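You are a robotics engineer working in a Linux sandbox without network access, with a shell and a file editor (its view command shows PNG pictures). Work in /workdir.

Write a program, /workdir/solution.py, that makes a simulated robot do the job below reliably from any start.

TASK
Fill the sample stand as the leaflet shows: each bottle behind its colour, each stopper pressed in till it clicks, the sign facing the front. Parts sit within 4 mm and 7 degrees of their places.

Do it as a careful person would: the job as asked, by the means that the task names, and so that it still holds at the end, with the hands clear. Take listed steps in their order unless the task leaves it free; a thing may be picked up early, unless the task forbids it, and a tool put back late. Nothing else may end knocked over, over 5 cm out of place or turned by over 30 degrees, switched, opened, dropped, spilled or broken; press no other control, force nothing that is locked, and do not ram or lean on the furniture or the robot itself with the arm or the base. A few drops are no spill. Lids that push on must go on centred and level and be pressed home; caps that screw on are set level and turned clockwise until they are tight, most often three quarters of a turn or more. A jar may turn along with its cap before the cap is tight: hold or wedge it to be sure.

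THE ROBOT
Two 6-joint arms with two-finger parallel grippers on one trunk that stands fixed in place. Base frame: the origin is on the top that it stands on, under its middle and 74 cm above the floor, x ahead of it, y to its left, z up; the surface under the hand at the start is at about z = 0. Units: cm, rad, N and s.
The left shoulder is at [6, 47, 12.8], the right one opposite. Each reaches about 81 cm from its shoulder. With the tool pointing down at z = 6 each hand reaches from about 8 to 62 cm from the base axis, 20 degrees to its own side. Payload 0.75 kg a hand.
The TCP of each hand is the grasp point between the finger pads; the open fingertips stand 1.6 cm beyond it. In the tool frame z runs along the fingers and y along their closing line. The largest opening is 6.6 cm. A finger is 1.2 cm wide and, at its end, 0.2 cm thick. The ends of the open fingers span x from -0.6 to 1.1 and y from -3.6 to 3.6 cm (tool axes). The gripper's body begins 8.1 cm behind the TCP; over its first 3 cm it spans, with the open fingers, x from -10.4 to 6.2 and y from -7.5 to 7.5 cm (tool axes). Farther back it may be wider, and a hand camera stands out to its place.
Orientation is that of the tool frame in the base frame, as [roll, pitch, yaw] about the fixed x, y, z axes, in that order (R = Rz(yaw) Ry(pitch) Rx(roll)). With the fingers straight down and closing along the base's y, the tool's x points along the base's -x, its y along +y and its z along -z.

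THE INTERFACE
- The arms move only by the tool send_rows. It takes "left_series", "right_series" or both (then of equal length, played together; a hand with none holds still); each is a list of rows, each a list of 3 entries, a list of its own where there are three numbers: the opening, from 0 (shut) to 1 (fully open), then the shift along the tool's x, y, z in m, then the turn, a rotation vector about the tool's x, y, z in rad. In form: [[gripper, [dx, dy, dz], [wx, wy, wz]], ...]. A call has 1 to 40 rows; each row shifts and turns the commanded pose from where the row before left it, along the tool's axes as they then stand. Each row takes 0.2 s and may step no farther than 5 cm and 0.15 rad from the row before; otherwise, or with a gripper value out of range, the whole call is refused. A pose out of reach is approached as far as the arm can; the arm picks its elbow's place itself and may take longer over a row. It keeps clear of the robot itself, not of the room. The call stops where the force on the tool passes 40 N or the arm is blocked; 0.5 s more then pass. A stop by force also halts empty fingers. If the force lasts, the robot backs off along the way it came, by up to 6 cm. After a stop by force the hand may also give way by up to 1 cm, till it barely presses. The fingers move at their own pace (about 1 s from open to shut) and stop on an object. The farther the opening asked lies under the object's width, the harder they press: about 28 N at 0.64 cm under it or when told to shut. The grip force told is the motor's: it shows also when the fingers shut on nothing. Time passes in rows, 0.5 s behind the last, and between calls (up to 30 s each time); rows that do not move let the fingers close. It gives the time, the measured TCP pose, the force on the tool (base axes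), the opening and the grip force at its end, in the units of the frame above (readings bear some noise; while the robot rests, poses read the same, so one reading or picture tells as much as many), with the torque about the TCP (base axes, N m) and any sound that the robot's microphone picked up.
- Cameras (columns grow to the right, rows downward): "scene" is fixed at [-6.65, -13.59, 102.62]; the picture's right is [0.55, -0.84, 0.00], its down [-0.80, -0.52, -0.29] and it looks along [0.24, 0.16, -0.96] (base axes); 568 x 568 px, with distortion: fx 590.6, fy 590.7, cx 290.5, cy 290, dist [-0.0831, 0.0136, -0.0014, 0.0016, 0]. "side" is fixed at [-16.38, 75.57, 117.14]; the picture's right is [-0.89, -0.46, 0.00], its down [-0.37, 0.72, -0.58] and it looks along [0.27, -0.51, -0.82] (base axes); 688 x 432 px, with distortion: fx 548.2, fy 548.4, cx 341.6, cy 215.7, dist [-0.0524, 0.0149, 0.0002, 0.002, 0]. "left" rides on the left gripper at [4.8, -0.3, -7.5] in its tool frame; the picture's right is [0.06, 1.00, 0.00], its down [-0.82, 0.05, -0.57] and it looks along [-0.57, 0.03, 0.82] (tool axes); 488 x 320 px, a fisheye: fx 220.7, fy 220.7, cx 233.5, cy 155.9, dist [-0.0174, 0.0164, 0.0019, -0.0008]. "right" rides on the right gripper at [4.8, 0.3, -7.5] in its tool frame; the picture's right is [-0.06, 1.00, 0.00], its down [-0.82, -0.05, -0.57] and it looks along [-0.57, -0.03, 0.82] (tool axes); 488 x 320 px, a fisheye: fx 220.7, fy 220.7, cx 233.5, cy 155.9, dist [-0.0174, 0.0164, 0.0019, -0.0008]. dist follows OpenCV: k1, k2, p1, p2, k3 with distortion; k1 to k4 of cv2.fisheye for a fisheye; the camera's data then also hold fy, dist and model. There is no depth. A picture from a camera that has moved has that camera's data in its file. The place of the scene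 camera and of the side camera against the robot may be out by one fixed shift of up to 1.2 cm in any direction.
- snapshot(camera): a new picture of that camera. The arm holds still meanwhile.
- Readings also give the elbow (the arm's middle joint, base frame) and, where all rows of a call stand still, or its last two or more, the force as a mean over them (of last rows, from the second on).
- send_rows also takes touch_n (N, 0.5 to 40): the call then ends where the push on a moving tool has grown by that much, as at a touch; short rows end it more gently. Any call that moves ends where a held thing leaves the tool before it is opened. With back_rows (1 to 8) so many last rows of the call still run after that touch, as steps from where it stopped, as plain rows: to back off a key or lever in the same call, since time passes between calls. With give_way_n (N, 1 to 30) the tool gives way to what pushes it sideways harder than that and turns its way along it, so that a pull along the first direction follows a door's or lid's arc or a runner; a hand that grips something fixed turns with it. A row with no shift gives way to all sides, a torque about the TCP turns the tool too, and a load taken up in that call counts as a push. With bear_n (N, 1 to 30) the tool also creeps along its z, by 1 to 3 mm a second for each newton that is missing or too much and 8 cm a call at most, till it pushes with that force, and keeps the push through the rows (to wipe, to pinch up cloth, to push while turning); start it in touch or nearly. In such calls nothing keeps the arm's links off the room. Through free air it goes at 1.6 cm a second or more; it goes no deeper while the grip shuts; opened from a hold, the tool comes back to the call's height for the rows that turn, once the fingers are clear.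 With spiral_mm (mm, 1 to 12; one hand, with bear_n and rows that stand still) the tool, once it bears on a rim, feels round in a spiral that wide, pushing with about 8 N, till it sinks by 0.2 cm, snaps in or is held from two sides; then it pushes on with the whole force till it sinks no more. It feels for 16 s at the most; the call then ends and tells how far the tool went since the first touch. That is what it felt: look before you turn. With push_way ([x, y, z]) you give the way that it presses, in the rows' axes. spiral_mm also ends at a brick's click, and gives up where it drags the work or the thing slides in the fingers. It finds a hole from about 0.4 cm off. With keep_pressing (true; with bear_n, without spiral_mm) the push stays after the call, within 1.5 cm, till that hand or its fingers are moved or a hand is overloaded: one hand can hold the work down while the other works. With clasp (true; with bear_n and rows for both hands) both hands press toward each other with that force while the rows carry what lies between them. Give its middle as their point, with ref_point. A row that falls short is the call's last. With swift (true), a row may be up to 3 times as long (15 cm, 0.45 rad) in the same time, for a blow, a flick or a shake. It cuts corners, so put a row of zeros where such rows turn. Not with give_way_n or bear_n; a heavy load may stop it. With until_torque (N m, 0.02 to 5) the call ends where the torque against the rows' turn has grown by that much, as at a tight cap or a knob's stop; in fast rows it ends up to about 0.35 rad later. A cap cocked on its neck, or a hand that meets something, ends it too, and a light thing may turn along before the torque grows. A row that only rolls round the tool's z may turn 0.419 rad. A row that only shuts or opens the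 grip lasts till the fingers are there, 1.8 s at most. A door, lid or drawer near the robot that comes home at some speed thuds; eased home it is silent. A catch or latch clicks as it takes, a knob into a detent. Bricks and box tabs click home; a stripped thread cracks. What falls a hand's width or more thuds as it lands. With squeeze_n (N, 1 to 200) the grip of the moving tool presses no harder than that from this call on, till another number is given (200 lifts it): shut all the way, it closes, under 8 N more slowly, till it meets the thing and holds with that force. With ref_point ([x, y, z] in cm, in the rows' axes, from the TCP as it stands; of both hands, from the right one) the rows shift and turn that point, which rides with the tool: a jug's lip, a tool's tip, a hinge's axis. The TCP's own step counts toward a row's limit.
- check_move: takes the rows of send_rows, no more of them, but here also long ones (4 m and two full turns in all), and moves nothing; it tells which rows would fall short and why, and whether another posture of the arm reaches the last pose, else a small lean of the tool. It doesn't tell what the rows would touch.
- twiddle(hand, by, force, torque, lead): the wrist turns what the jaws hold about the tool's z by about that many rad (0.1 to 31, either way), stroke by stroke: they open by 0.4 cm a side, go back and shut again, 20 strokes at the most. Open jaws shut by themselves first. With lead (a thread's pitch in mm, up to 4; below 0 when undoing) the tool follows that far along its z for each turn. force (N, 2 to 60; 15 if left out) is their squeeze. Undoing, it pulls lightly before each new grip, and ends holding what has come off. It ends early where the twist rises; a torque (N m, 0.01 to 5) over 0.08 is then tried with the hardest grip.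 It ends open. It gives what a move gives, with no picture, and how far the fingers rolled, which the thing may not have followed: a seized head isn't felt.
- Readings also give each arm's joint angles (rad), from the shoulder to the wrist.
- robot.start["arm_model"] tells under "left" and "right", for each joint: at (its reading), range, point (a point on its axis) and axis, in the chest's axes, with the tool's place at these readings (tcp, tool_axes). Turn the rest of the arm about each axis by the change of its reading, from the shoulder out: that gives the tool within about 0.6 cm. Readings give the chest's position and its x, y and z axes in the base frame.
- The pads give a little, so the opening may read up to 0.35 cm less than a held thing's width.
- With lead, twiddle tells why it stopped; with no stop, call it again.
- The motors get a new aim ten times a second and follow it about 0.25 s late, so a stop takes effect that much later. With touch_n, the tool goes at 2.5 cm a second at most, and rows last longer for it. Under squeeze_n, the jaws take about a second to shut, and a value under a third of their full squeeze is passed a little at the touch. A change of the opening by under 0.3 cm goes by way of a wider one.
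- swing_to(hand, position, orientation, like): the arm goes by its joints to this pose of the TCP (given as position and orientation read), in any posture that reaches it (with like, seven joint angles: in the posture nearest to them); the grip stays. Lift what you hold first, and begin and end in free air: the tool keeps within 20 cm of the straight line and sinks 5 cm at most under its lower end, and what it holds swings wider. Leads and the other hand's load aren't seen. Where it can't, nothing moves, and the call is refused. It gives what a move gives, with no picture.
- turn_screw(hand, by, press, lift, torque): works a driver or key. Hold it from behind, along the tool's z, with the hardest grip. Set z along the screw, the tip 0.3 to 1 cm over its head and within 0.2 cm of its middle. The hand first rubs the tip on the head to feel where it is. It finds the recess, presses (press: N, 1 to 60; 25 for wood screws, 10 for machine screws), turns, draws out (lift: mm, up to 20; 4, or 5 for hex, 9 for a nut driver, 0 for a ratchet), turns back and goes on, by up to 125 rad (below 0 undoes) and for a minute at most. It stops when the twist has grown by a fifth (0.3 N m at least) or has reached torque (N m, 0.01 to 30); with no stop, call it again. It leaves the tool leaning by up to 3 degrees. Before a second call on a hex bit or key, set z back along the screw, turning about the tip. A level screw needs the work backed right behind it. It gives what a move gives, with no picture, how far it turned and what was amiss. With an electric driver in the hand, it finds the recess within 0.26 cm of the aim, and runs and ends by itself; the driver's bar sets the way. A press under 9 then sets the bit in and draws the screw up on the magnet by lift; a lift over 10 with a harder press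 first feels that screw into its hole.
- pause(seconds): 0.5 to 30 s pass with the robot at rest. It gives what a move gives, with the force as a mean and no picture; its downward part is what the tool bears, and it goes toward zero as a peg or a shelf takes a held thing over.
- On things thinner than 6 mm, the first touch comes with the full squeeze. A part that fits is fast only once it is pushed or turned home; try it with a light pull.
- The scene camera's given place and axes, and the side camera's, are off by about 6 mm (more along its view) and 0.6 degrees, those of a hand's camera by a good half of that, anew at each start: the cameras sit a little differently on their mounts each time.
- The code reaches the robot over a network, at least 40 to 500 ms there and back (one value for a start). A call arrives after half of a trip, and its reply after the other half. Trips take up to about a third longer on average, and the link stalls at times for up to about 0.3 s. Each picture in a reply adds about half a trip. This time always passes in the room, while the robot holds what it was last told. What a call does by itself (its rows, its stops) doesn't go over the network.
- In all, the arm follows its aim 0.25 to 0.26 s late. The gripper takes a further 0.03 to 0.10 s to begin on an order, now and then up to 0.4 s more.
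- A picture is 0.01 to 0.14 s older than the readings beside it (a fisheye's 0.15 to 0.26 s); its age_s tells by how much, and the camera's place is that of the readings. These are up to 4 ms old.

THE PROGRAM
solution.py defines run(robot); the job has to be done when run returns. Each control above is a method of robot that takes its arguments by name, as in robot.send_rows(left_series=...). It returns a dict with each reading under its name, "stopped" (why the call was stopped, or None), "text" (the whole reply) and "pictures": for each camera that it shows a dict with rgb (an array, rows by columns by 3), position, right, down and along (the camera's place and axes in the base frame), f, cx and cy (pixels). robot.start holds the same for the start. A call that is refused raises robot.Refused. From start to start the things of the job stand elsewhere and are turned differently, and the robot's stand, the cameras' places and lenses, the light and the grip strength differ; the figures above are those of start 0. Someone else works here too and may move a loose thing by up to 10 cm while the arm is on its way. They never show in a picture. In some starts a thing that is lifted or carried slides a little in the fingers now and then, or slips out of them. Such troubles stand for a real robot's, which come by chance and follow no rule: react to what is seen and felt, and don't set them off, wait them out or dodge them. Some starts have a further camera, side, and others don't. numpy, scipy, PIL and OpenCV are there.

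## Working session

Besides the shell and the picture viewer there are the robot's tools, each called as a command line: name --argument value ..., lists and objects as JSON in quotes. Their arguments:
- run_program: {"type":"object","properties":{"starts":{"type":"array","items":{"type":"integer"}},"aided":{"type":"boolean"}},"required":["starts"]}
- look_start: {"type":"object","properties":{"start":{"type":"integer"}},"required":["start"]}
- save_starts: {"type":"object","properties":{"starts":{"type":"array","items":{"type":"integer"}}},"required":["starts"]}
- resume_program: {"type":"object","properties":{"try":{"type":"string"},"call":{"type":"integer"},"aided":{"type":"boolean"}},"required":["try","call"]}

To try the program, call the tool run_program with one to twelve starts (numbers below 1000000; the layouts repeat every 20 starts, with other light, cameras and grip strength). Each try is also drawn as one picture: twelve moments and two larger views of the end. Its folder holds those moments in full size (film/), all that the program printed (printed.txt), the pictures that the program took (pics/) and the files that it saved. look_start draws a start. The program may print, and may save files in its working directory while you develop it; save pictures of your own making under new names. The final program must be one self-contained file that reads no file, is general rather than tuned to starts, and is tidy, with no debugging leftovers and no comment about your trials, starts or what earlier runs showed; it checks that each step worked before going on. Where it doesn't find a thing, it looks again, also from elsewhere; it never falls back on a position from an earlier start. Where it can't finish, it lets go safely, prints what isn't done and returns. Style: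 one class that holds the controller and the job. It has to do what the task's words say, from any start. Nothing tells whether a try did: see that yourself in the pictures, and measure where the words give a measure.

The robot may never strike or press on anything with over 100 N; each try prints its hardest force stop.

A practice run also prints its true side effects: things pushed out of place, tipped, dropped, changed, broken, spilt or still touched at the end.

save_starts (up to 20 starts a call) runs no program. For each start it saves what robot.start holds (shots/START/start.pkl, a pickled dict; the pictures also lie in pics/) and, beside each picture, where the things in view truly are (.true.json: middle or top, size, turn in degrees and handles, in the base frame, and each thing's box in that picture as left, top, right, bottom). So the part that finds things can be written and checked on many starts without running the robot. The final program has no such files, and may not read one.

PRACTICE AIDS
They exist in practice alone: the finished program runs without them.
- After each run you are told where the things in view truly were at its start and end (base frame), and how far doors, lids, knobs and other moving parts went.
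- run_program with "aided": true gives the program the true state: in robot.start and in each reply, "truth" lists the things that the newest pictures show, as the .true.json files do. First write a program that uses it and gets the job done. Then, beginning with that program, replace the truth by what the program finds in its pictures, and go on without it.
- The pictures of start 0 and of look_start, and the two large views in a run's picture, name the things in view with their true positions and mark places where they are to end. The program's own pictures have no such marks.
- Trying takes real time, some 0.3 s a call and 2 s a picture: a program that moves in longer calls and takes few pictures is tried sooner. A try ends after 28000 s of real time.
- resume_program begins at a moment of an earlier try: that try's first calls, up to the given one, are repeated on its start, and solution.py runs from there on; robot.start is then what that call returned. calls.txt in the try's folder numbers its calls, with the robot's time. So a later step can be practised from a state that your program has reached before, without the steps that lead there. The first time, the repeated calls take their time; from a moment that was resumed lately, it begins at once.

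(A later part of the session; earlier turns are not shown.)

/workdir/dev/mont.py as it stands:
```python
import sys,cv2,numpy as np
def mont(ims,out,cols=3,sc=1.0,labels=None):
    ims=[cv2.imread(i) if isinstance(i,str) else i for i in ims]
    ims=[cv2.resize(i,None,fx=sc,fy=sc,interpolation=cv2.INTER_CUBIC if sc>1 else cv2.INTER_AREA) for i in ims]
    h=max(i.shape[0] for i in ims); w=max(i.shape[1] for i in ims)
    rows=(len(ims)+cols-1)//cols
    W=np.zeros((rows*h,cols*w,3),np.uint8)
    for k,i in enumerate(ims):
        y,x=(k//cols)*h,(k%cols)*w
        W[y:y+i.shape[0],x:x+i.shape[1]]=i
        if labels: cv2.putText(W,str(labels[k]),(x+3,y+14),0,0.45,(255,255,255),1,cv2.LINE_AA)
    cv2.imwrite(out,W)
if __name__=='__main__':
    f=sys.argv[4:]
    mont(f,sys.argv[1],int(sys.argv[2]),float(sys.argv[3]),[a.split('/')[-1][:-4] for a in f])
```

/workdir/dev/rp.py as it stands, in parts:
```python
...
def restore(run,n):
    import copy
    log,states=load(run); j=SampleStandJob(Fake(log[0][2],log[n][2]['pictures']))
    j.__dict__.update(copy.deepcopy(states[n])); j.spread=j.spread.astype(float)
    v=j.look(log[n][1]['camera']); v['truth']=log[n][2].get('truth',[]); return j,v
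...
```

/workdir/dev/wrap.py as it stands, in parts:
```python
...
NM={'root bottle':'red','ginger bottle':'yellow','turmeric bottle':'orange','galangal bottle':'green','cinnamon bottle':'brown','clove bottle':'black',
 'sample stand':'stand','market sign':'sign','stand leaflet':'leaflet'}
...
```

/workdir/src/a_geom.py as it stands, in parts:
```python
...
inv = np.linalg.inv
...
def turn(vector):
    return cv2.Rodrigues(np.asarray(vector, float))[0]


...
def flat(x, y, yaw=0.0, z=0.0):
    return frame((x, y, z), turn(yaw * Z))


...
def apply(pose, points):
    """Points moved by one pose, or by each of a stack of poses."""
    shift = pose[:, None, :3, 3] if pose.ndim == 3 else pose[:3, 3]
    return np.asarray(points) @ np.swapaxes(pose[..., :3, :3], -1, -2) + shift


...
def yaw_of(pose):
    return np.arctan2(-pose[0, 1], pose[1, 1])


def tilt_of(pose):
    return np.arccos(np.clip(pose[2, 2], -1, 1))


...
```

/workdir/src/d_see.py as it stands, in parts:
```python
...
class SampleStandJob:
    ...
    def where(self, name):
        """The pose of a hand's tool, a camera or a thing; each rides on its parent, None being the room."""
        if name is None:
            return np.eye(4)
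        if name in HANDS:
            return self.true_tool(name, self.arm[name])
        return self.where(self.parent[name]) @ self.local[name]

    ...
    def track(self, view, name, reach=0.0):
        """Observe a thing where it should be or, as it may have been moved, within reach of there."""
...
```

```bash
cd /workdir; ls dev runs; cat dev/rp.py dev/off.py
```

```text
dev:
base.py
build.sh
c1.py
e1.py
e2.py
e3.py
e4.py
e5.py
e6.py
err.pkl
f1.py
f2.py
f3.py
f4.py
fing.pkl
fitdims.py
fits.pkl
k0.py
kin.py
lay.py
mont.py
off.py
q1.py
q2.py
q3.py
q4.py
q5.py
rec.py
rp.py
shotviews.py
st.py
t1.py
t10.py
t2.py
t3.py
t4.py
t5.py
t6.py
t7.py
t8.py
t9.py
vis.py
vw.py
wrap.py

runs:
002_start0
003_start1
003_start11
003_start14
003_start18
003_start3
003_start5
004_start3
005_start18
006_start2
007_start2
008_start11
009_start0
010_start0
010_start1
010_start2
010_start7
# replay: rp.py RUN  n:name[,name] ...   draws edge fits into v/a.png
exec(open('/workdir/dev/off.py').read())
from mont import mont
_L={}
def load(run):
    if run not in _L: _L.clear(); _L[run]=pickle.load(open(glob.glob(f'/workdir/runs/{run}*/log.pkl')[0],'rb'))
    return _L[run]
def restore(run,n):
    import copy
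    log,states=load(run); j=SampleStandJob(Fake(log[0][2],log[n][2]['pictures']))
    j.__dict__.update(copy.deepcopy(states[n])); j.spread=j.spread.astype(float)
    v=j.look(log[n][1]['camera']); v['truth']=log[n][2].get('truth',[]); return j,v
def draw(j,v,names,sc=3,crop=None):
    im=cv2.resize(np.clip(v['image']*1.15,0,255).astype(np.uint8)[...,::-1],None,fx=sc,fy=sc,interpolation=cv2.INTER_CUBIC); P=[]
    for n in names:
        v['guess']=j.where(n); seen=inv(v['pose'])@v['guess']; m=j.outline(v,n)(inv(seen)[:3,3])
        if not len(m): continue
        vis,found,tg,nr=seek_edges(v,seen,m,2); p=project(v,apply(seen,m[:,:3])); good=found&(abs(np.sum((p-tg)*nr,1))<1); P.append(p[vis])
        for a,b,c in zip(p,vis,good):
            if b: cv2.circle(im,tuple(np.int32((a+.5)*sc)),1,(0,255,0) if c else (0,0,255),-1)
    if crop and P:
        c=np.int32(P[-1].mean(0)*sc); h=crop*sc; x=max(c[0]-h,0); y=max(c[1]-h,0); im=im[y:y+2*h,x:x+2*h]
    return im
if __name__=='__main__':
    ims=[];lab=[]; sc=int(sys.argv[2]); crop=int(sys.argv[3]) or None
    for a in sys.argv[4:]:
        run=sys.argv[1]
        if '/' in a: run,a=a.split('/')
        n,names=a.split(':'); names=[x.replace('c','stopper ') if x[0]=='c' else x for x in names.split(',') if x]
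        j,v=restore(run,int(n))
        for x in names:
            if x in j.local: print(n,x,j.track(v,x,0 if j.parent[x] else 2))
        ims.append(draw(j,v,[x for x in names if x in j.local],sc,crop)); lab.append(a)
    mont(ims,'/workdir/v/a.png',max(1,1500//ims[0].shape[1]),1.0,lab)
# offline harness: a job object fed from stored pictures
import pickle,json,time,sys,glob,numpy as np
sys.path.insert(0,'/workdir/dev')
for f in sorted(glob.glob('/workdir/src/*.py')): pass
SRC=''.join(open(f).read() for f in sorted(glob.glob('/workdir/src/*.py')))
exec(compile(SRC,'SRC','exec'))
np.set_printoptions(precision=2,suppress=True,linewidth=170)
NM={'root bottle':'red','ginger bottle':'yellow','turmeric bottle':'orange','galangal bottle':'green','cinnamon bottle':'brown','clove bottle':'black',
 'sample stand':'stand','market sign':'sign','stand leaflet':'leaflet'}
def alltruth(s):
    T={};C={}
    for f in glob.glob(f'/workdir/shots/{s%20}/pics/*.true.json'):
        for t in json.load(open(f))['things']:
            if 'cork' in t['name']: C[tuple(t['centre'])]=t
            else: T[NM[t['name']]]=t
    return T,sorted(C)
class Fake:
    class Refused(Exception): pass
    def __init__(s,start,pics=None): s.start=start; s.pics=pics or start['pictures']
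    def snapshot(s,camera): return {'pictures':{camera:s.pics[camera]}}
def fromshot(s): return SampleStandJob(Fake(pickle.load(open(f'/workdir/shots/{s}/start.pkl','rb'))))
```

View /workdir/start0/pics/000_scene.png

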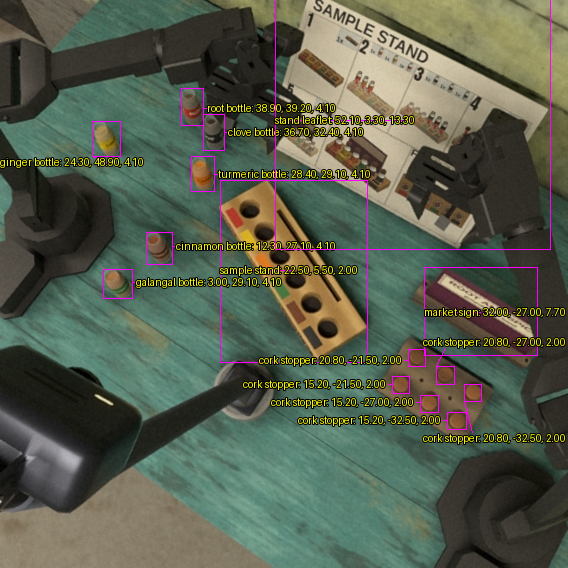

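```bash
cd /workdir && cut -c1-200 runs/010_start7/out.txt | tail -120
```

```text
     [108] stopped in row 6 (left hand): touch
[109]   lowered left 1.01 F [-0.5 -1.0 0.9]
[111]     l green ok 80/0.73 d=0.01   err [1.13 1.03 0.07] tilt 1.9/2
[115]   settled in 4 [0.04 -0.22 0.04] bias [0.91 0.29 1.15 0.02 -0.03 -0.01]
[116]     l green ok 83/0.75 d=0.00   err [1.08 1.02 0.04] tilt 0.1/0
[119]   settled in 3 [-0.03 0.06 -0.04] bias [0.76 0.39 1.02 0.02 -0.03 -0.01]
[120]     l green ok 84/0.76 d=0.00   err [1.12 0.89 0.16] tilt 0.1/0
[120]   OVER green est miss [-0.06 -0.03 3.56] rel err [0.07 -0.05 0.16]
     [121] stopped in row 11 (left hand): touch
     [122] stopped in row 3 (left hand): touch
[122]   lowered left 0.47 F [0.0 0.8 2.4]
[122] RELEASE left green stand t=250.3
[125]     l stand ok 182/0.96 d=0.03   err [1.15 0.94 -0.0] tilt 0.1/0 dyaw -0.0
[125]     l green ok 60/0.57 d=0.07   err [1.17 0.95 0.01] tilt 0.1/0
[125] FETCH brown t=254.3
[127]     l brown ok 107/0.82 107/0.82 d=0.01   err [1.16 0.99 -0.0] tilt 0.0/0
[127]     l black ok 97/0.88 96/0.85 d=0.00   err [1.09 1.02 0.0] tilt 0.0/0
[127] GRASP left brown [24.43 45.0 5.8 -0.0 0.0] t=260.0
[130]   settled in 2 [0.04 -0.1 -0.32] bias [0.81 -0.56 -0.52 -0.03 -0.04 -0.0]
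[131]     l brown ok 85/0.73 85/0.73 d=0.00   err [1.16 1.0 -0.0] tilt 0.0/0
[132]   lowered left 0.10 F [1.0 -0.1 1.7]
[134] DELIVER left brown t=274.8
[136]     l brown ok 75/0.69 d=0.04   err [1.1 1.02 0.08] tilt 1.9/2
[136] INSERT left brown [28.78 6.45 7.31 -0.97 0.0] left t=280.3
[141]   settled in 4 [-0.09 0.1 0.09] bias [1.04 0.44 0.62 0.02 -0.04 -0.01]
[142]     l brown ok 76/0.70 d=0.00   err [1.13 1.0 0.1] tilt 0.2/0
[143]   settled in 1 [-0.02 -0.03 0.07] bias [1.05 0.41 0.68 0.02 -0.04 -0.01]
[144]     l brown ok 76/0.70 d=0.00   err [1.08 0.98 0.08] tilt 0.2/0
[144]   OVER brown est miss [0.03 -0.03 3.67] rel err [-0.07 -0.07 0.08]
     [145] stopped in row 6 (left hand): touch
[146]   lowered left 0.89 F [0.0 1.3 1.8]
[146] RELEASE left brown stand t=297.1
[149]     l stand ok 147/0.95 d=0.01   err [1.16 0.92 -0.0] tilt 0.1/0 dyaw 0.0
[149]     l brown ok 63/0.59 d=0.05   err [1.2 0.95 0.01] tilt 0.1/0
[149] FETCH black t=301.4
[151]     l black ok 90/0.69 91/0.70 d=0.00   err [1.09 1.02 0.0] tilt 0.0/0
[151] GRASP left black [31.96 46.12 5.84 -0.0 0.2] t=307.6
[154]   settled in 2 [0.05 0.04 -0.18] bias [0.82 -0.69 -0.01 -0.03 -0.04 -0.01]
[155]     l black ok 89/0.70 90/0.71 d=0.00   err [1.09 1.02 0.0] tilt 0.0/0
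[156]   lowered left -0.04 F [0.6 -0.1 1.2]
[158] DELIVER left black t=321.8
[160]     l black ok 78/0.74 d=0.04   err [1.07 1.07 0.14] tilt 2.2/3
[160] INSERT left black [28.88 1.49 7.21 -1.24 0.2] left t=327.5
[165]   settled in 4 [-0.02 -0.14 0.02] bias [1.13 0.42 0.82 0.02 -0.04 -0.01]
[166]     l black ok 81/0.76 d=0.00   err [1.07 0.97 0.13] tilt 0.2/0
[170]   settled in 4 [0.01 -0.35 0.59] bias [1.03 0.32 0.94 0.02 -0.03 -0.01]
[171]     l black ok 75/0.72 d=0.02   err [1.08 0.99 0.19] tilt 0.6/0
[175]   settled in 4 [-0.07 0.09 -0.02] bias [0.88 0.3 0.73 0.02 -0.03 -0.0]
[176]     l black ok 77/0.74 d=0.01   err [1.11 0.99 0.18] tilt 0.2/0
[176]   OVER black est miss [-0.1 -0.07 3.57] rel err [-0.09 -0.04 0.19]
     [177] stopped in row 6 (left hand): touch
[178]   lowered left 0.59 F [0.3 0.5 2.3]
[178] RELEASE left black stand t=358.9
[181]     l stand ok 62/0.94 d=0.01   err [1.16 0.92 -0.0] tilt 0.1/0 dyaw 0.0
[181]     l black ok 70/0.61 d=0.06   err [1.13 0.98 0.02] tilt 0.1/0
[181] FETCH stopper 1 t=363.0
[184]     fingers True 76/0.83
[187]     fingers True 92/1.00
[187]       search stand 0.29 [28.16 12.57 -85.22]
[187]     r stand FAIL 59/0.23 d=0.00   err [1.16 0.91 -0.0] tilt 0.1/0 dyaw 0.0
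[187]       search stand 0.29 [28.16 12.57 -85.22]
[187]     r stand FAIL 59/0.23 d=0.00   err [1.16 0.91 -0.0] tilt 0.1/0 dyaw 0.0
[189]     fingers True 88/0.96
[189]       search stand 0.11 [28.62 13.61 -82.12]
[189]     r stand FAIL 69/0.32 d=0.00   err [1.16 0.91 -0.0] tilt 0.1/0 dyaw 0.0
[189]       search stand 0.11 [28.76 13.76 -81.66]
[189]     r stand FAIL 69/0.32 d=0.00   err [1.16 0.91 -0.0] tilt 0.1/0 dyaw 0.0
[191]     fingers True 90/0.98
[191]       search stand 0.24 [27.56 11.81 -94.73]
[191]     r stand FAIL 42/0.20 d=0.00   err [1.16 0.91 -0.0] tilt 0.1/0 dyaw 0.0
[191]       search stand 0.27 [27.42 11.81 -92.44]
[191]     r stand FAIL 42/0.20 d=0.00   err [1.16 0.91 -0.0] tilt 0.1/0 dyaw 0.0
[193]     fingers True 87/0.95
[193]       search stand 0.32 [27.42 11.96 -86.25]
[193]     r stand FAIL 25/0.18 97/0.61 d=0.00   err [1.16 0.91 -0.0] tilt 0.1/0 dyaw 0.0
[193]       search stand 0.32 [27.42 12.11 -86.71]
[193]     r stand FAIL 25/0.18 93/0.60 d=0.00   err [1.16 0.91 -0.0] tilt 0.1/0 dyaw 0.0
[195]     fingers True 89/0.97
[195]       search stand 0.26 [28.32 13.31 -84.24]
[195]     r stand FAIL 96/0.37 d=0.00   err [1.16 0.91 -0.0] tilt 0.1/0 dyaw 0.0
[195]       search stand 0.26 [28.32 13.16 -85.22]
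[195]     r stand FAIL 96/0.37 d=0.00   err [1.16 0.91 -0.0] tilt 0.1/0 dyaw 0.0
[197]     fingers True 90/0.98
[197]       search stand 0.24 [26.36 11.06 -90.14]
[197]     r stand FAIL 41/0.20 d=0.00   err [1.16 0.91 -0.0] tilt 0.1/0 dyaw 0.0
[197]       search stand 0.28 [26.21 11.06 -86.71]
[197]     r stand FAIL 41/0.20 d=0.00   err [1.16 0.91 -0.0] tilt 0.1/0 dyaw 0.0
[197] TROUBLE the right camera could not be calibrated
[197] RECOVER t=399.3
[199] FETCH stopper 1 t=401.9
[199] Traceback (most recent call last):
  File "solution.py", line 1629, in run
    try: exp(j) if 'exp' in globals() else j.run()
                                           ~~~~~^^
  File "solution.py", line 1542, in run
    self.complete(name)
    ~~~~~~~~~~~~~^^^^^^
  File "solution.py", line 1529, in complete
    self.fetch(name)
    ~~~~~~~~~~^^^^^^
  File "solution.py", line 1624, in f
    return getattr(SampleStandJob,name)(s,*a)
           ~~~~~~~~~~~~~~~~~~~~~~~~~~~~^^^^^^
  File "solution.py", line 1350, in fetch
    hand, pose = self.choose_grip(name)
                 ~~~~~~~~~~~~~~~~^^^^^^
  File "solution.py", line 1259, in choose_grip
    options.append([cost + self.placing(hand, name, held)[0], hand, pose, cost, held])
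                           ~~~~~~~~~~~~^^^^^^^^^^^^^^^^^^
  File "solution.py", line 1192, in placing
    kind, seat = KIND[name], self.seat(name)
                             ~~~~~~~~~^^^^^^
  File "solution.py", line 1188, in seat
    return self.where(base) @ pose
           ~~~~~~~~~~^^^^^^
  File "solution.py", line 745, in where
    return self.where(self.parent[name]) @ self.local[name]
                      ~~~~~~~~~~~^^^^^^
KeyError: 'red'
```

```bash
cd /workdir && grep -n "red" runs/010_start7/out.txt | cut -c1-200 | head -50; grep -n TROUBLE runs/010_*/out.txt | cut -c1-160
```

```text
1:[0] FIND stand leaflet tray sign red yellow orange green brown black t=0.0
9:[3]     s red ok 100/0.74 d=0.08   err [1.24 1.25 0.0] tilt 0.0/0
14:[3] FETCH red t=12.7
25:[14]     l red ok 42/0.32 97/0.75 d=0.20   err [1.12 1.18 0.0] tilt 0.0/0
26:[14] GRASP left red [42.68 54.65 5.8 0.26 0.0] t=46.1
28:[18]     l red ok 73/0.63 73/0.63 d=0.01   err [1.1 1.17 0.0] tilt 0.0/0
29:[19]   lowered left 0.10 F [2.3 0.5 2.2]
30:[21] DELIVER left red t=61.1
32:[23]     l red ok 59/0.53 d=0.05   err [1.03 0.99 -0.1] tilt 0.4/1
33:[23] INSERT left red [27.32 27.54 7.3 -0.71 0.0] left t=65.6
35:[29]     l red ok 75/0.68 d=0.03   err [1.07 0.91 -0.05] tilt 0.1/0
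37:[34]     l red ok 75/0.67 d=0.01   err [1.09 0.9 -0.04] tilt 0.2/0
39:[36]     l red ok 76/0.68 d=0.00   err [1.1 0.92 -0.02] tilt 0.1/0
40:[36]   OVER red est miss [0.03 0.02 3.59] rel err [0.09 -0.08 -0.02]
43:[38]   lowered left 0.33 F [-1.8 0.4 0.8]
44:[38] RELEASE left red stand t=91.3
46:[41]     l red ok 60/0.57 d=0.04   err [1.12 0.94 -0.01] tilt 0.1/0
55:[49]   lowered left 0.09 F [0.9 0.5 1.8]
64:[61]   lowered left 0.70 F [0.5 1.1 2.4]
74:[72]   lowered left 0.10 F [-0.2 -0.5 0.9]
83:[84]   lowered left 0.44 F [-0.9 0.5 -0.1]
93:[94]   lowered left 0.06 F [-0.7 -0.5 1.7]
104:[109]   lowered left 1.01 F [-0.5 -1.0 0.9]
113:[122]   lowered left 0.47 F [0.0 0.8 2.4]
123:[132]   lowered left 0.10 F [1.0 -0.1 1.7]
133:[146]   lowered left 0.89 F [0.0 1.3 1.8]
142:[156]   lowered left -0.04 F [0.6 -0.1 1.2]
154:[178]   lowered left 0.59 F [0.3 0.5 2.3]
221:KeyError: 'red'
runs/010_start0/out.txt:150:[152] TROUBLE brown does not go in
runs/010_start0/out.txt:165:[182] TROUBLE the left hand does not come to rest on its mark
runs/010_start0/out.txt:180:[212] TROUBLE the left hand does not come to rest on its mark
runs/010_start0/out.txt:195:[242] TROUBLE the left hand does not come to rest on its mark
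runs/010_start0/out.txt:210:[272] TROUBLE the left hand does not come to rest on its mark
runs/010_start0/out.txt:225:[302] TROUBLE the left hand does not come to rest on its mark
runs/010_start0/out.txt:240:[332] TROUBLE the left hand does not come to rest on its mark
runs/010_start0/out.txt:255:[362] TROUBLE the left hand does not come to rest on its mark
runs/010_start0/out.txt:270:[392] TROUBLE the left hand does not come to rest on its mark
runs/010_start0/out.txt:285:[422] TROUBLE the left hand does not come to rest on its mark
runs/010_start0/out.txt:300:[452] TROUBLE the left hand does not come to rest on its mark
runs/010_start1/out.txt:127:[148] TROUBLE the left hand does not come to rest on its mark
runs/010_start1/out.txt:142:[178] TROUBLE the left hand does not come to rest on its mark
runs/010_start1/out.txt:157:[208] TROUBLE the left hand does not come to rest on its mark
runs/010_start1/out.txt:172:[238] TROUBLE the left hand does not come to rest on its mark
runs/010_start1/out.txt:187:[268] TROUBLE the left hand does not come to rest on its mark
runs/010_start1/out.txt:202:[298] TROUBLE the left hand does not come to rest on its mark
runs/010_start1/out.txt:218:[328] TROUBLE the left hand does not come to rest on its mark
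runs/010_start1/out.txt:234:[358] TROUBLE the left hand does not come to rest on its mark
runs/010_start1/out.txt:250:[388] TROUBLE the left hand does not come to rest on its mark
runs/010_start1/out.txt:266:[418] TROUBLE the left hand does not come to rest on its mark
runs/010_start1/out.txt:282:[448] TROUBLE the left hand does not come to rest on its mark
runs/010_start2/out.txt:128:[136] TROUBLE green does not go in
runs/010_start2/out.txt:167:[189] TROUBLE green does not go in
runs/010_start2/out.txt:182:[219] TROUBLE the left hand does not come to rest on its mark
runs/010_start2/out.txt:197:[249] TROUBLE the left hand does not come to rest on its mark
runs/010_start2/out.txt:212:[279] TROUBLE the left hand does not come to rest on its mark
runs/010_start2/out.txt:227:[309] TROUBLE the left hand does not come to rest on its mark
runs/010_start2/out.txt:242:[339] TROUBLE the left hand does not come to rest on its mark
runs/010_start2/out.txt:257:[369] TROUBLE the left hand does not come to rest on its mark
runs/010_start2/out.txt:272:[399] TROUBLE the left hand does not come to rest on its mark
runs/010_start2/out.txt:287:[429] TROUBLE the left hand does not come to rest on its mark
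runs/010_start2/out.txt:302:[459] TROUBLE the left hand does not come to rest on its mark
runs/010_start7/out.txt:190:[197] TROUBLE the right camera could not be calibrated
```

```bash
cd /workdir && sed -n 84,150p runs/010_start0/out.txt | cut -c1-150; echo; sed -n 86,128p runs/010_start2/out.txt | cut -c1-150
```

```text
[76]     l orange ok 60/0.55 d=0.05   err [-0.7 -0.4 0.0] tilt 0.0/0
[76] FETCH green t=184.0
[78]     l green ok 102/0.78 102/0.78 d=0.04   err [-0.45 -0.2 -0.0] tilt 0.0/0
[78]     l brown ok 83/0.66 84/0.67 d=0.01   err [-0.5 -0.33 -0.0] tilt 0.0/0
[78] GRASP left green [2.48 28.62 5.8 -1.83 0.0] t=189.6
[81]   settled in 2 [0.05 0.11 -0.07] bias [-0.0 0.82 -0.5 0.03 -0.04 -0.01]
[82]     l green ok 84/0.70 84/0.70 d=0.01   err [-0.45 -0.21 -0.0] tilt 0.0/0
[83]   lowered left -0.19 F [-0.5 0.5 1.8]
[85] DELIVER left green t=206.0
[87]     l green ok 83/0.75 d=0.10   err [-0.82 -0.37 0.06] tilt 1.2/1
[87] INSERT left green [20.15 2.43 7.0 -1.74 0.0] left t=210.6
[91]   settled in 3 [0.03 -0.02 -0.17] bias [0.61 0.62 0.38 0.01 -0.04 -0.0]
[92]     l green ok 85/0.77 d=0.02   err [-0.74 -0.41 0.0] tilt 0.1/1
[92]   OVER green est miss [0.0 0.03 3.41] rel err [-0.02 -0.14 0.01]
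     [93] stopped in row 6 (left hand): touch
     [94] stopped in row 3 (left hand): touch
[94]   lowered left 2.66 F [-0.6 -0.4 2.0]
[96]     l green ok 87/0.78 d=0.02   err [-0.74 -0.31 -0.07] tilt 1.4/2
[100]   settled in 4 [-0.05 0.01 -0.2] bias [0.95 0.76 0.46 0.01 -0.05 -0.01]
[101]     l green ok 84/0.76 d=0.00   err [-0.71 -0.39 -0.01] tilt 0.2/1
[101]   OVER green est miss [0.01 -0.05 3.39] rel err [-0.05 -0.13 -0.01]
     [102] stopped in row 6 (left hand): touch
[103]   lowered left 0.49 F [-0.4 1.0 1.7]
[103] RELEASE left green stand t=239.2
[106]     l stand ok 200/0.97 d=0.03   err [-0.65 -0.49 -0.0] tilt 0.1/0 dyaw -0.4
[106]     l green ok 61/0.55 d=0.04   err [-0.72 -0.42 -0.0] tilt 0.1/0
[106] FETCH brown t=243.7
[108]     l brown ok 105/0.79 104/0.78 d=0.01   err [-0.5 -0.31 -0.0] tilt 0.0/0
[108]     l black ok 41/0.63 41/0.63 d=0.00   err [-0.32 -0.55 -0.0] tilt 0.0/0
[108] GRASP left brown [11.82 26.72 5.83 -1.31 0.2] t=249.0
[112]   settled in 3 [0.04 -0.06 -0.02] bias [0.61 0.66 -0.7 0.01 -0.06 -0.0]
[113]     l brown ok 97/0.77 95/0.75 d=0.00   err [-0.5 -0.32 -0.0] tilt 0.0/0
[114]   lowered left 0.05 F [0.1 -1.1 3.0]
[116] DELIVER left brown t=267.2
[118]     l brown ok 80/0.75 d=0.08   err [-0.84 -0.31 0.01] tilt 2.1/2
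[118] INSERT left brown [17.88 -2.27 7.27 -1.73 0.2] left t=271.4
[121]   settled in 2 [0.02 -0.06 -0.02] bias [0.86 0.71 0.65 0.01 -0.05 -0.0]
[122]     l brown ok 78/0.74 d=0.00   err [-0.73 -0.28 0.07] tilt 0.4/1
[122]   OVER brown est miss [0.04 0.03 3.58] rel err [-0.18 -0.16 0.07]
     [123] stopped in row 5 (left hand): touch
     [124] stopped in row 4 (left hand): touch
[124]   lowered left 2.59 F [-0.6 3.9 -1.4]
[126]     l brown ok 79/0.75 d=0.00   err [-0.78 -0.32 0.01] tilt 2.4/3
[127]   settled in 1 [0.03 0.04 -0.2] bias [0.82 0.73 0.47 0.01 -0.05 0.0]
[128]     l brown ok 79/0.75 d=0.00   err [-0.82 -0.28 -0.02] tilt 0.2/1
[128]   OVER brown est miss [-0.05 0.0 3.4] rel err [-0.14 -0.25 -0.01]
     [129] stopped in row 6 (left hand): touch
     [130] stopped in row 3 (left hand): touch
[130]   lowered left 2.71 F [0.0 -0.2 2.0]
[132]     l brown ok 81/0.76 d=0.00   err [-0.84 -0.31 -0.06] tilt 1.4/2
[134]   settled in 2 [0.01 0.03 -0.12] bias [1.17 0.93 0.5 0.02 -0.06 -0.0]
[135]     l brown ok 78/0.74 d=0.00   err [-0.74 -0.28 -0.03] tilt 0.1/0
[135]   OVER brown est miss [-0.03 -0.01 3.49] rel err [-0.17 -0.17 -0.02]
     [136] stopped in row 6 (left hand): touch
     [137] stopped in row 3 (left hand): touch
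[137]   lowered left 2.71 F [-0.3 0.1 -0.1]
[139]     l brown ok 82/0.77 d=0.01   err [-0.75 -0.3 -0.06] tilt 1.4/2
[143]   settled in 4 [-0.07 0.1 -0.17] bias [1.4 1.09 0.47 0.02 -0.06 -0.0]
[144]     l brown ok 79/0.75 d=0.00   err [-0.83 -0.26 0.02] tilt 0.6/0
[147]   settled in 3 [0.05 0.05 -0.13] bias [1.47 1.08 0.48 0.01 -0.06 -0.0]
[148]     l brown ok 82/0.77 d=0.00   err [-0.8 -0.31 -0.04] tilt 0.7/0
[148]   OVER brown est miss [-0.07 0.03 3.47] rel err [-0.12 -0.22 -0.04]
     [149] stopped in row 6 (left hand): touch
     [150] stopped in row 3 (left hand): touch
[150]   lowered left 2.71 F [0.5 0.8 -0.8]
[152]     l brown ok 81/0.76 d=0.02   err [-0.84 -0.23 -0.07] tilt 1.1/1
[152] TROUBLE brown does not go in

[80] RELEASE left orange stand t=194.1
[83]     l stand ok 241/0.96 d=0.04   err [-1.28 -0.1 -0.0] tilt 0.1/0 dyaw 0.9
[83]     l orange ok 76/0.66 d=0.04   err [-1.33 -0.05 0.01] tilt 0.1/0
[83] FETCH green t=198.4
[85]     l green ok 109/0.81 107/0.80 d=0.00   err [-1.6 -0.06 -0.0] tilt 0.0/0
[85] GRASP left green [19.73 25.08 5.83 -1.05 0.2] t=203.4
[89]   settled in 3 [0.03 -0.09 0.12] bias [0.44 0.33 -0.09 -0.0 -0.04 0.02]
[90]     l green ok 107/0.84 106/0.83 d=0.01   err [-1.6 -0.05 0.0] tilt 0.0/0
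[91]   lowered left 0.03 F [-0.7 -0.7 3.1]
[93] DELIVER left green t=221.2
[95]     l green ok 61/0.59 d=0.07   err [-1.37 0.1 0.03] tilt 1.0/1
[95] INSERT left green [30.62 -0.07 7.26 -0.34 0.2] left t=225.2
[100]   settled in 4 [0.07 0.05 -0.16] bias [0.48 1.05 -0.25 0.0 -0.02 0.02]
[101]     l green ok 79/0.77 d=0.01   err [-1.44 0.04 0.03] tilt 0.2/0
[101]   OVER green est miss [0.07 0.06 3.44] rel err [-0.17 0.15 0.03]
     [102] stopped in row 7 (left hand): touch
     [103] stopped in row 3 (left hand): touch
[103]   lowered left 2.71 F [-0.3 1.5 -0.1]
[105]     l green ok 71/0.69 d=0.07   err [-1.4 0.04 -0.08] tilt 0.8/1
[109]   settled in 4 [-0.05 -0.03 0.0] bias [0.79 1.24 0.71 0.0 -0.05 0.02]
[110]     l green ok 82/0.80 d=0.00   err [-1.37 -0.05 -0.1] tilt 0.2/1
[110]   OVER green est miss [-0.04 -0.03 3.6] rel err [-0.1 0.07 -0.1]
     [111] stopped in row 6 (left hand): touch
     [112] stopped in row 3 (left hand): touch
[112]   lowered left 2.56 F [-1.0 0.3 1.0]
[114]     l green ok 67/0.64 d=0.03   err [-1.4 -0.03 -0.14] tilt 1.5/1
[118]   settled in 4 [0.12 -0.06 0.06] bias [1.09 1.5 0.74 0.0 -0.06 0.02]
[119]     l green ok 70/0.68 d=0.00   err [-1.31 0.04 -0.05] tilt 0.1/1
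[122]   settled in 3 [-0.02 -0.06 0.15] bias [0.92 1.45 0.49 0.0 -0.05 0.02]
[123]     l green ok 76/0.74 d=0.01   err [-1.36 0.03 -0.15] tilt 0.1/1
[123]   OVER green est miss [-0.02 -0.06 3.75] rel err [-0.09 0.14 -0.15]
     [124] stopped in row 7 (left hand): touch
     [125] stopped in row 4 (left hand): touch
[125]   lowered left 2.65 F [-1.9 3.7 -1.5]
[127]     l green ok 76/0.73 d=0.00   err [-1.36 -0.02 -0.09] tilt 1.3/1
[131]   settled in 4 [-0.03 -0.09 0.25] bias [0.92 1.44 0.35 0.0 -0.05 0.02]
[132]     l green ok 77/0.75 d=0.02   err [-1.37 0.02 -0.14] tilt 0.2/1
[132]   OVER green est miss [-0.03 -0.09 3.87] rel err [-0.1 0.13 -0.14]
     [133] stopped in row 7 (left hand): touch
     [134] stopped in row 3 (left hand): touch
[134]   lowered left 2.64 F [0.2 -0.5 -0.2]
[136]     l green ok 75/0.73 d=0.03   err [-1.36 0.04 -0.1] tilt 1.5/1
[136] TROUBLE green does not go in
```

```bash
cd /workdir && python dev/rp.py 010_start0 3 0 122:stand,brown && python - <<'E'
import cv2
print(cv2.imread('/workdir/v/a.png').shape)
E
```

```text
122 stand True
122 brown True
(960, 1464, 3)
```

View /workdir/v/a.png

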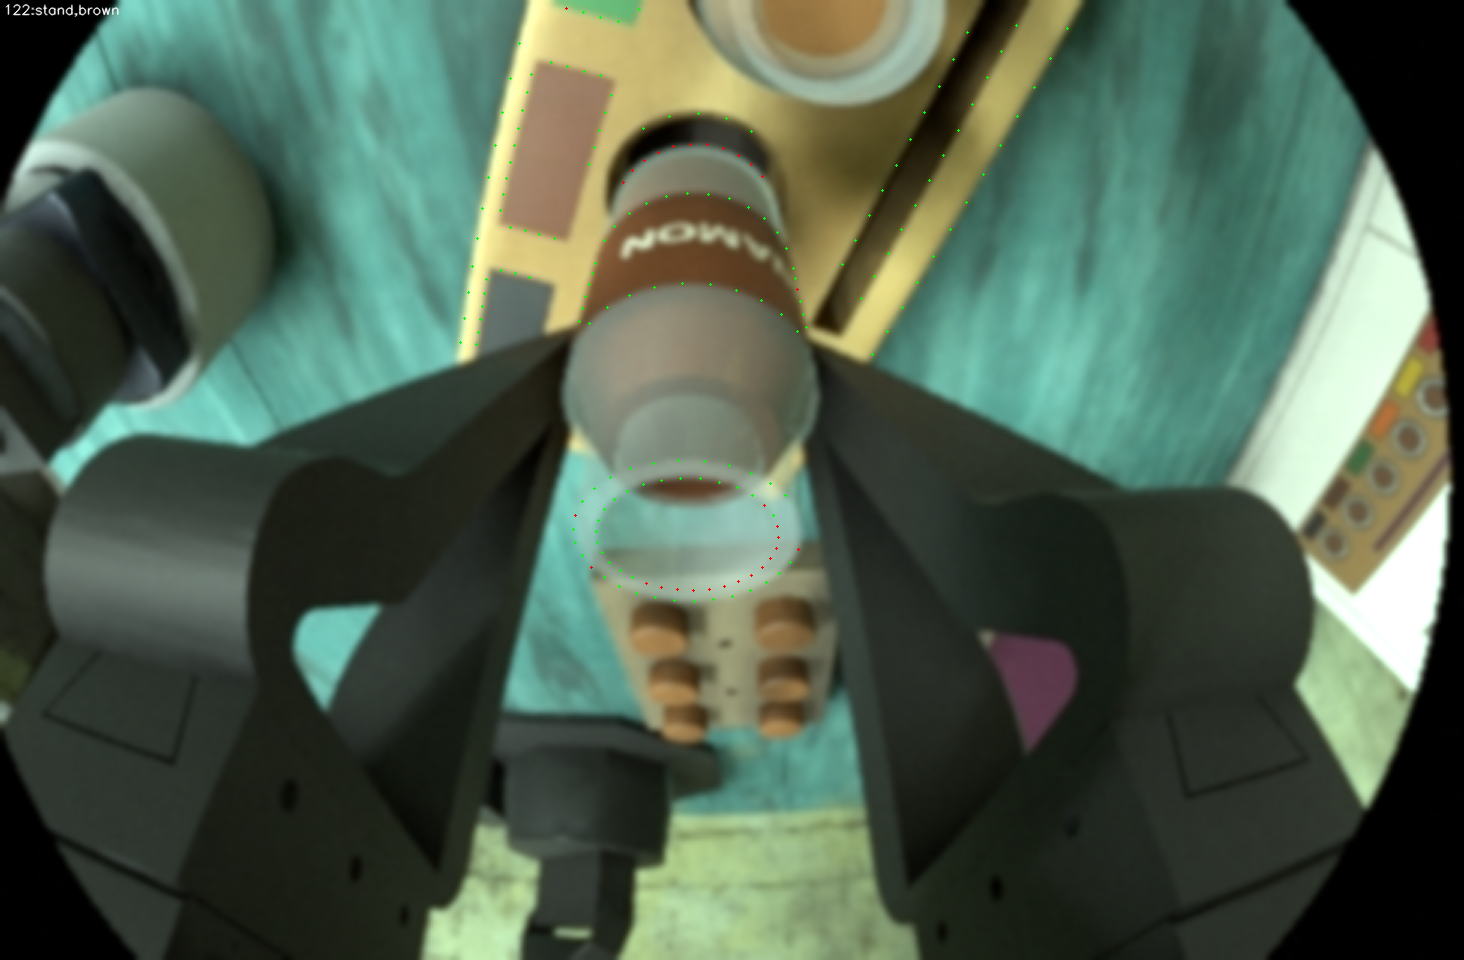

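```bash
cd /workdir && cat > dev/q6.py <<'E'
# rel error bottle-vs-hole at hover pictures; variants by argv
exec(open('/workdir/dev/rp.py').read().split("if __name__")[0])
import re
def cases(run):
    out=[]; last=None
    for l in open(glob.glob(f'/workdir/runs/{run}*/out.txt')[0]):
        m=re.match(r'\[(\d+)\]\s+OVER (\w+)',l)
        if m: out.append((int(m[1]),m[2]))
    return out
def study(runs):
    R=[]
    for run in runs:
        E=[]
        for n,name in cases(run):
            j,v=restore(run,n); a=j.track(v,'stand'); b=j.track(v,name)
            T={NM.get(t['name']):t for t in v['truth']}
            if not(a and b and 'stand' in T and name in T): print(run,n,a,b); continue
            ts=flat(*T['stand']['centre'][:2],np.radians(T['stand']['yaw']))
            tr=apply(inv(ts),np.array(T[name]['centre'])); es=apply(inv(j.where('stand'))@j.where(name),4.1*Z)
            hand=j.parent[name]; yaw=yaw_of(inv(j.where('stand'))@j.where(hand))
            e=(es-tr)@turn(yaw*Z); E.append(np.r_[e,np.degrees(tilt_of(j.where(name))),T[name]['tilt']])
        E=np.array(E); print(run,len(E),'mean',E.mean(0),'sd',E.std(0)); R.append(E)
    E=np.vstack(R); print('all',E.mean(0),E.std(0))
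RUNS=['010_start0','010_start1','010_start2','010_start7']
if __name__=='__main__': study(RUNS)
E
python dev/q6.py
```

```text
010_start0 9 mean [-0.11 -0.08  0.04  0.23  0.56] sd [0.04 0.05 0.03 0.21 0.5 ]
010_start1 6 mean [-0.1  -0.06  0.03  0.16  0.5 ] sd [0.05 0.04 0.04 0.1  0.5 ]
010_start2 11 mean [-0.13  0.04 -0.03  0.33  0.82] sd [0.03 0.03 0.06 0.32 0.57]
010_start7 7 mean [-0.04 -0.03  0.08  0.16  0.  ] sd [0.04 0.03 0.08 0.05 0.  ]
all [-0.1  -0.03  0.02  0.24  0.52] [0.05 0.06 0.07 0.23 0.56]
```

```bash
cd /workdir && python dev/rp.py 010_start2 6 62 101:green 010_start7/120:green 010_start1/$(grep -m1 OVER runs/010_start1/out.txt | sed 's/\[\([0-9]*\)\].*/\1/'):red 010_start7/176:black >/dev/null; python - <<'E'
import cv2
print(cv2.imread('/workdir/v/a.png').shape)
E
```

```text
(1488, 1488, 3)
```

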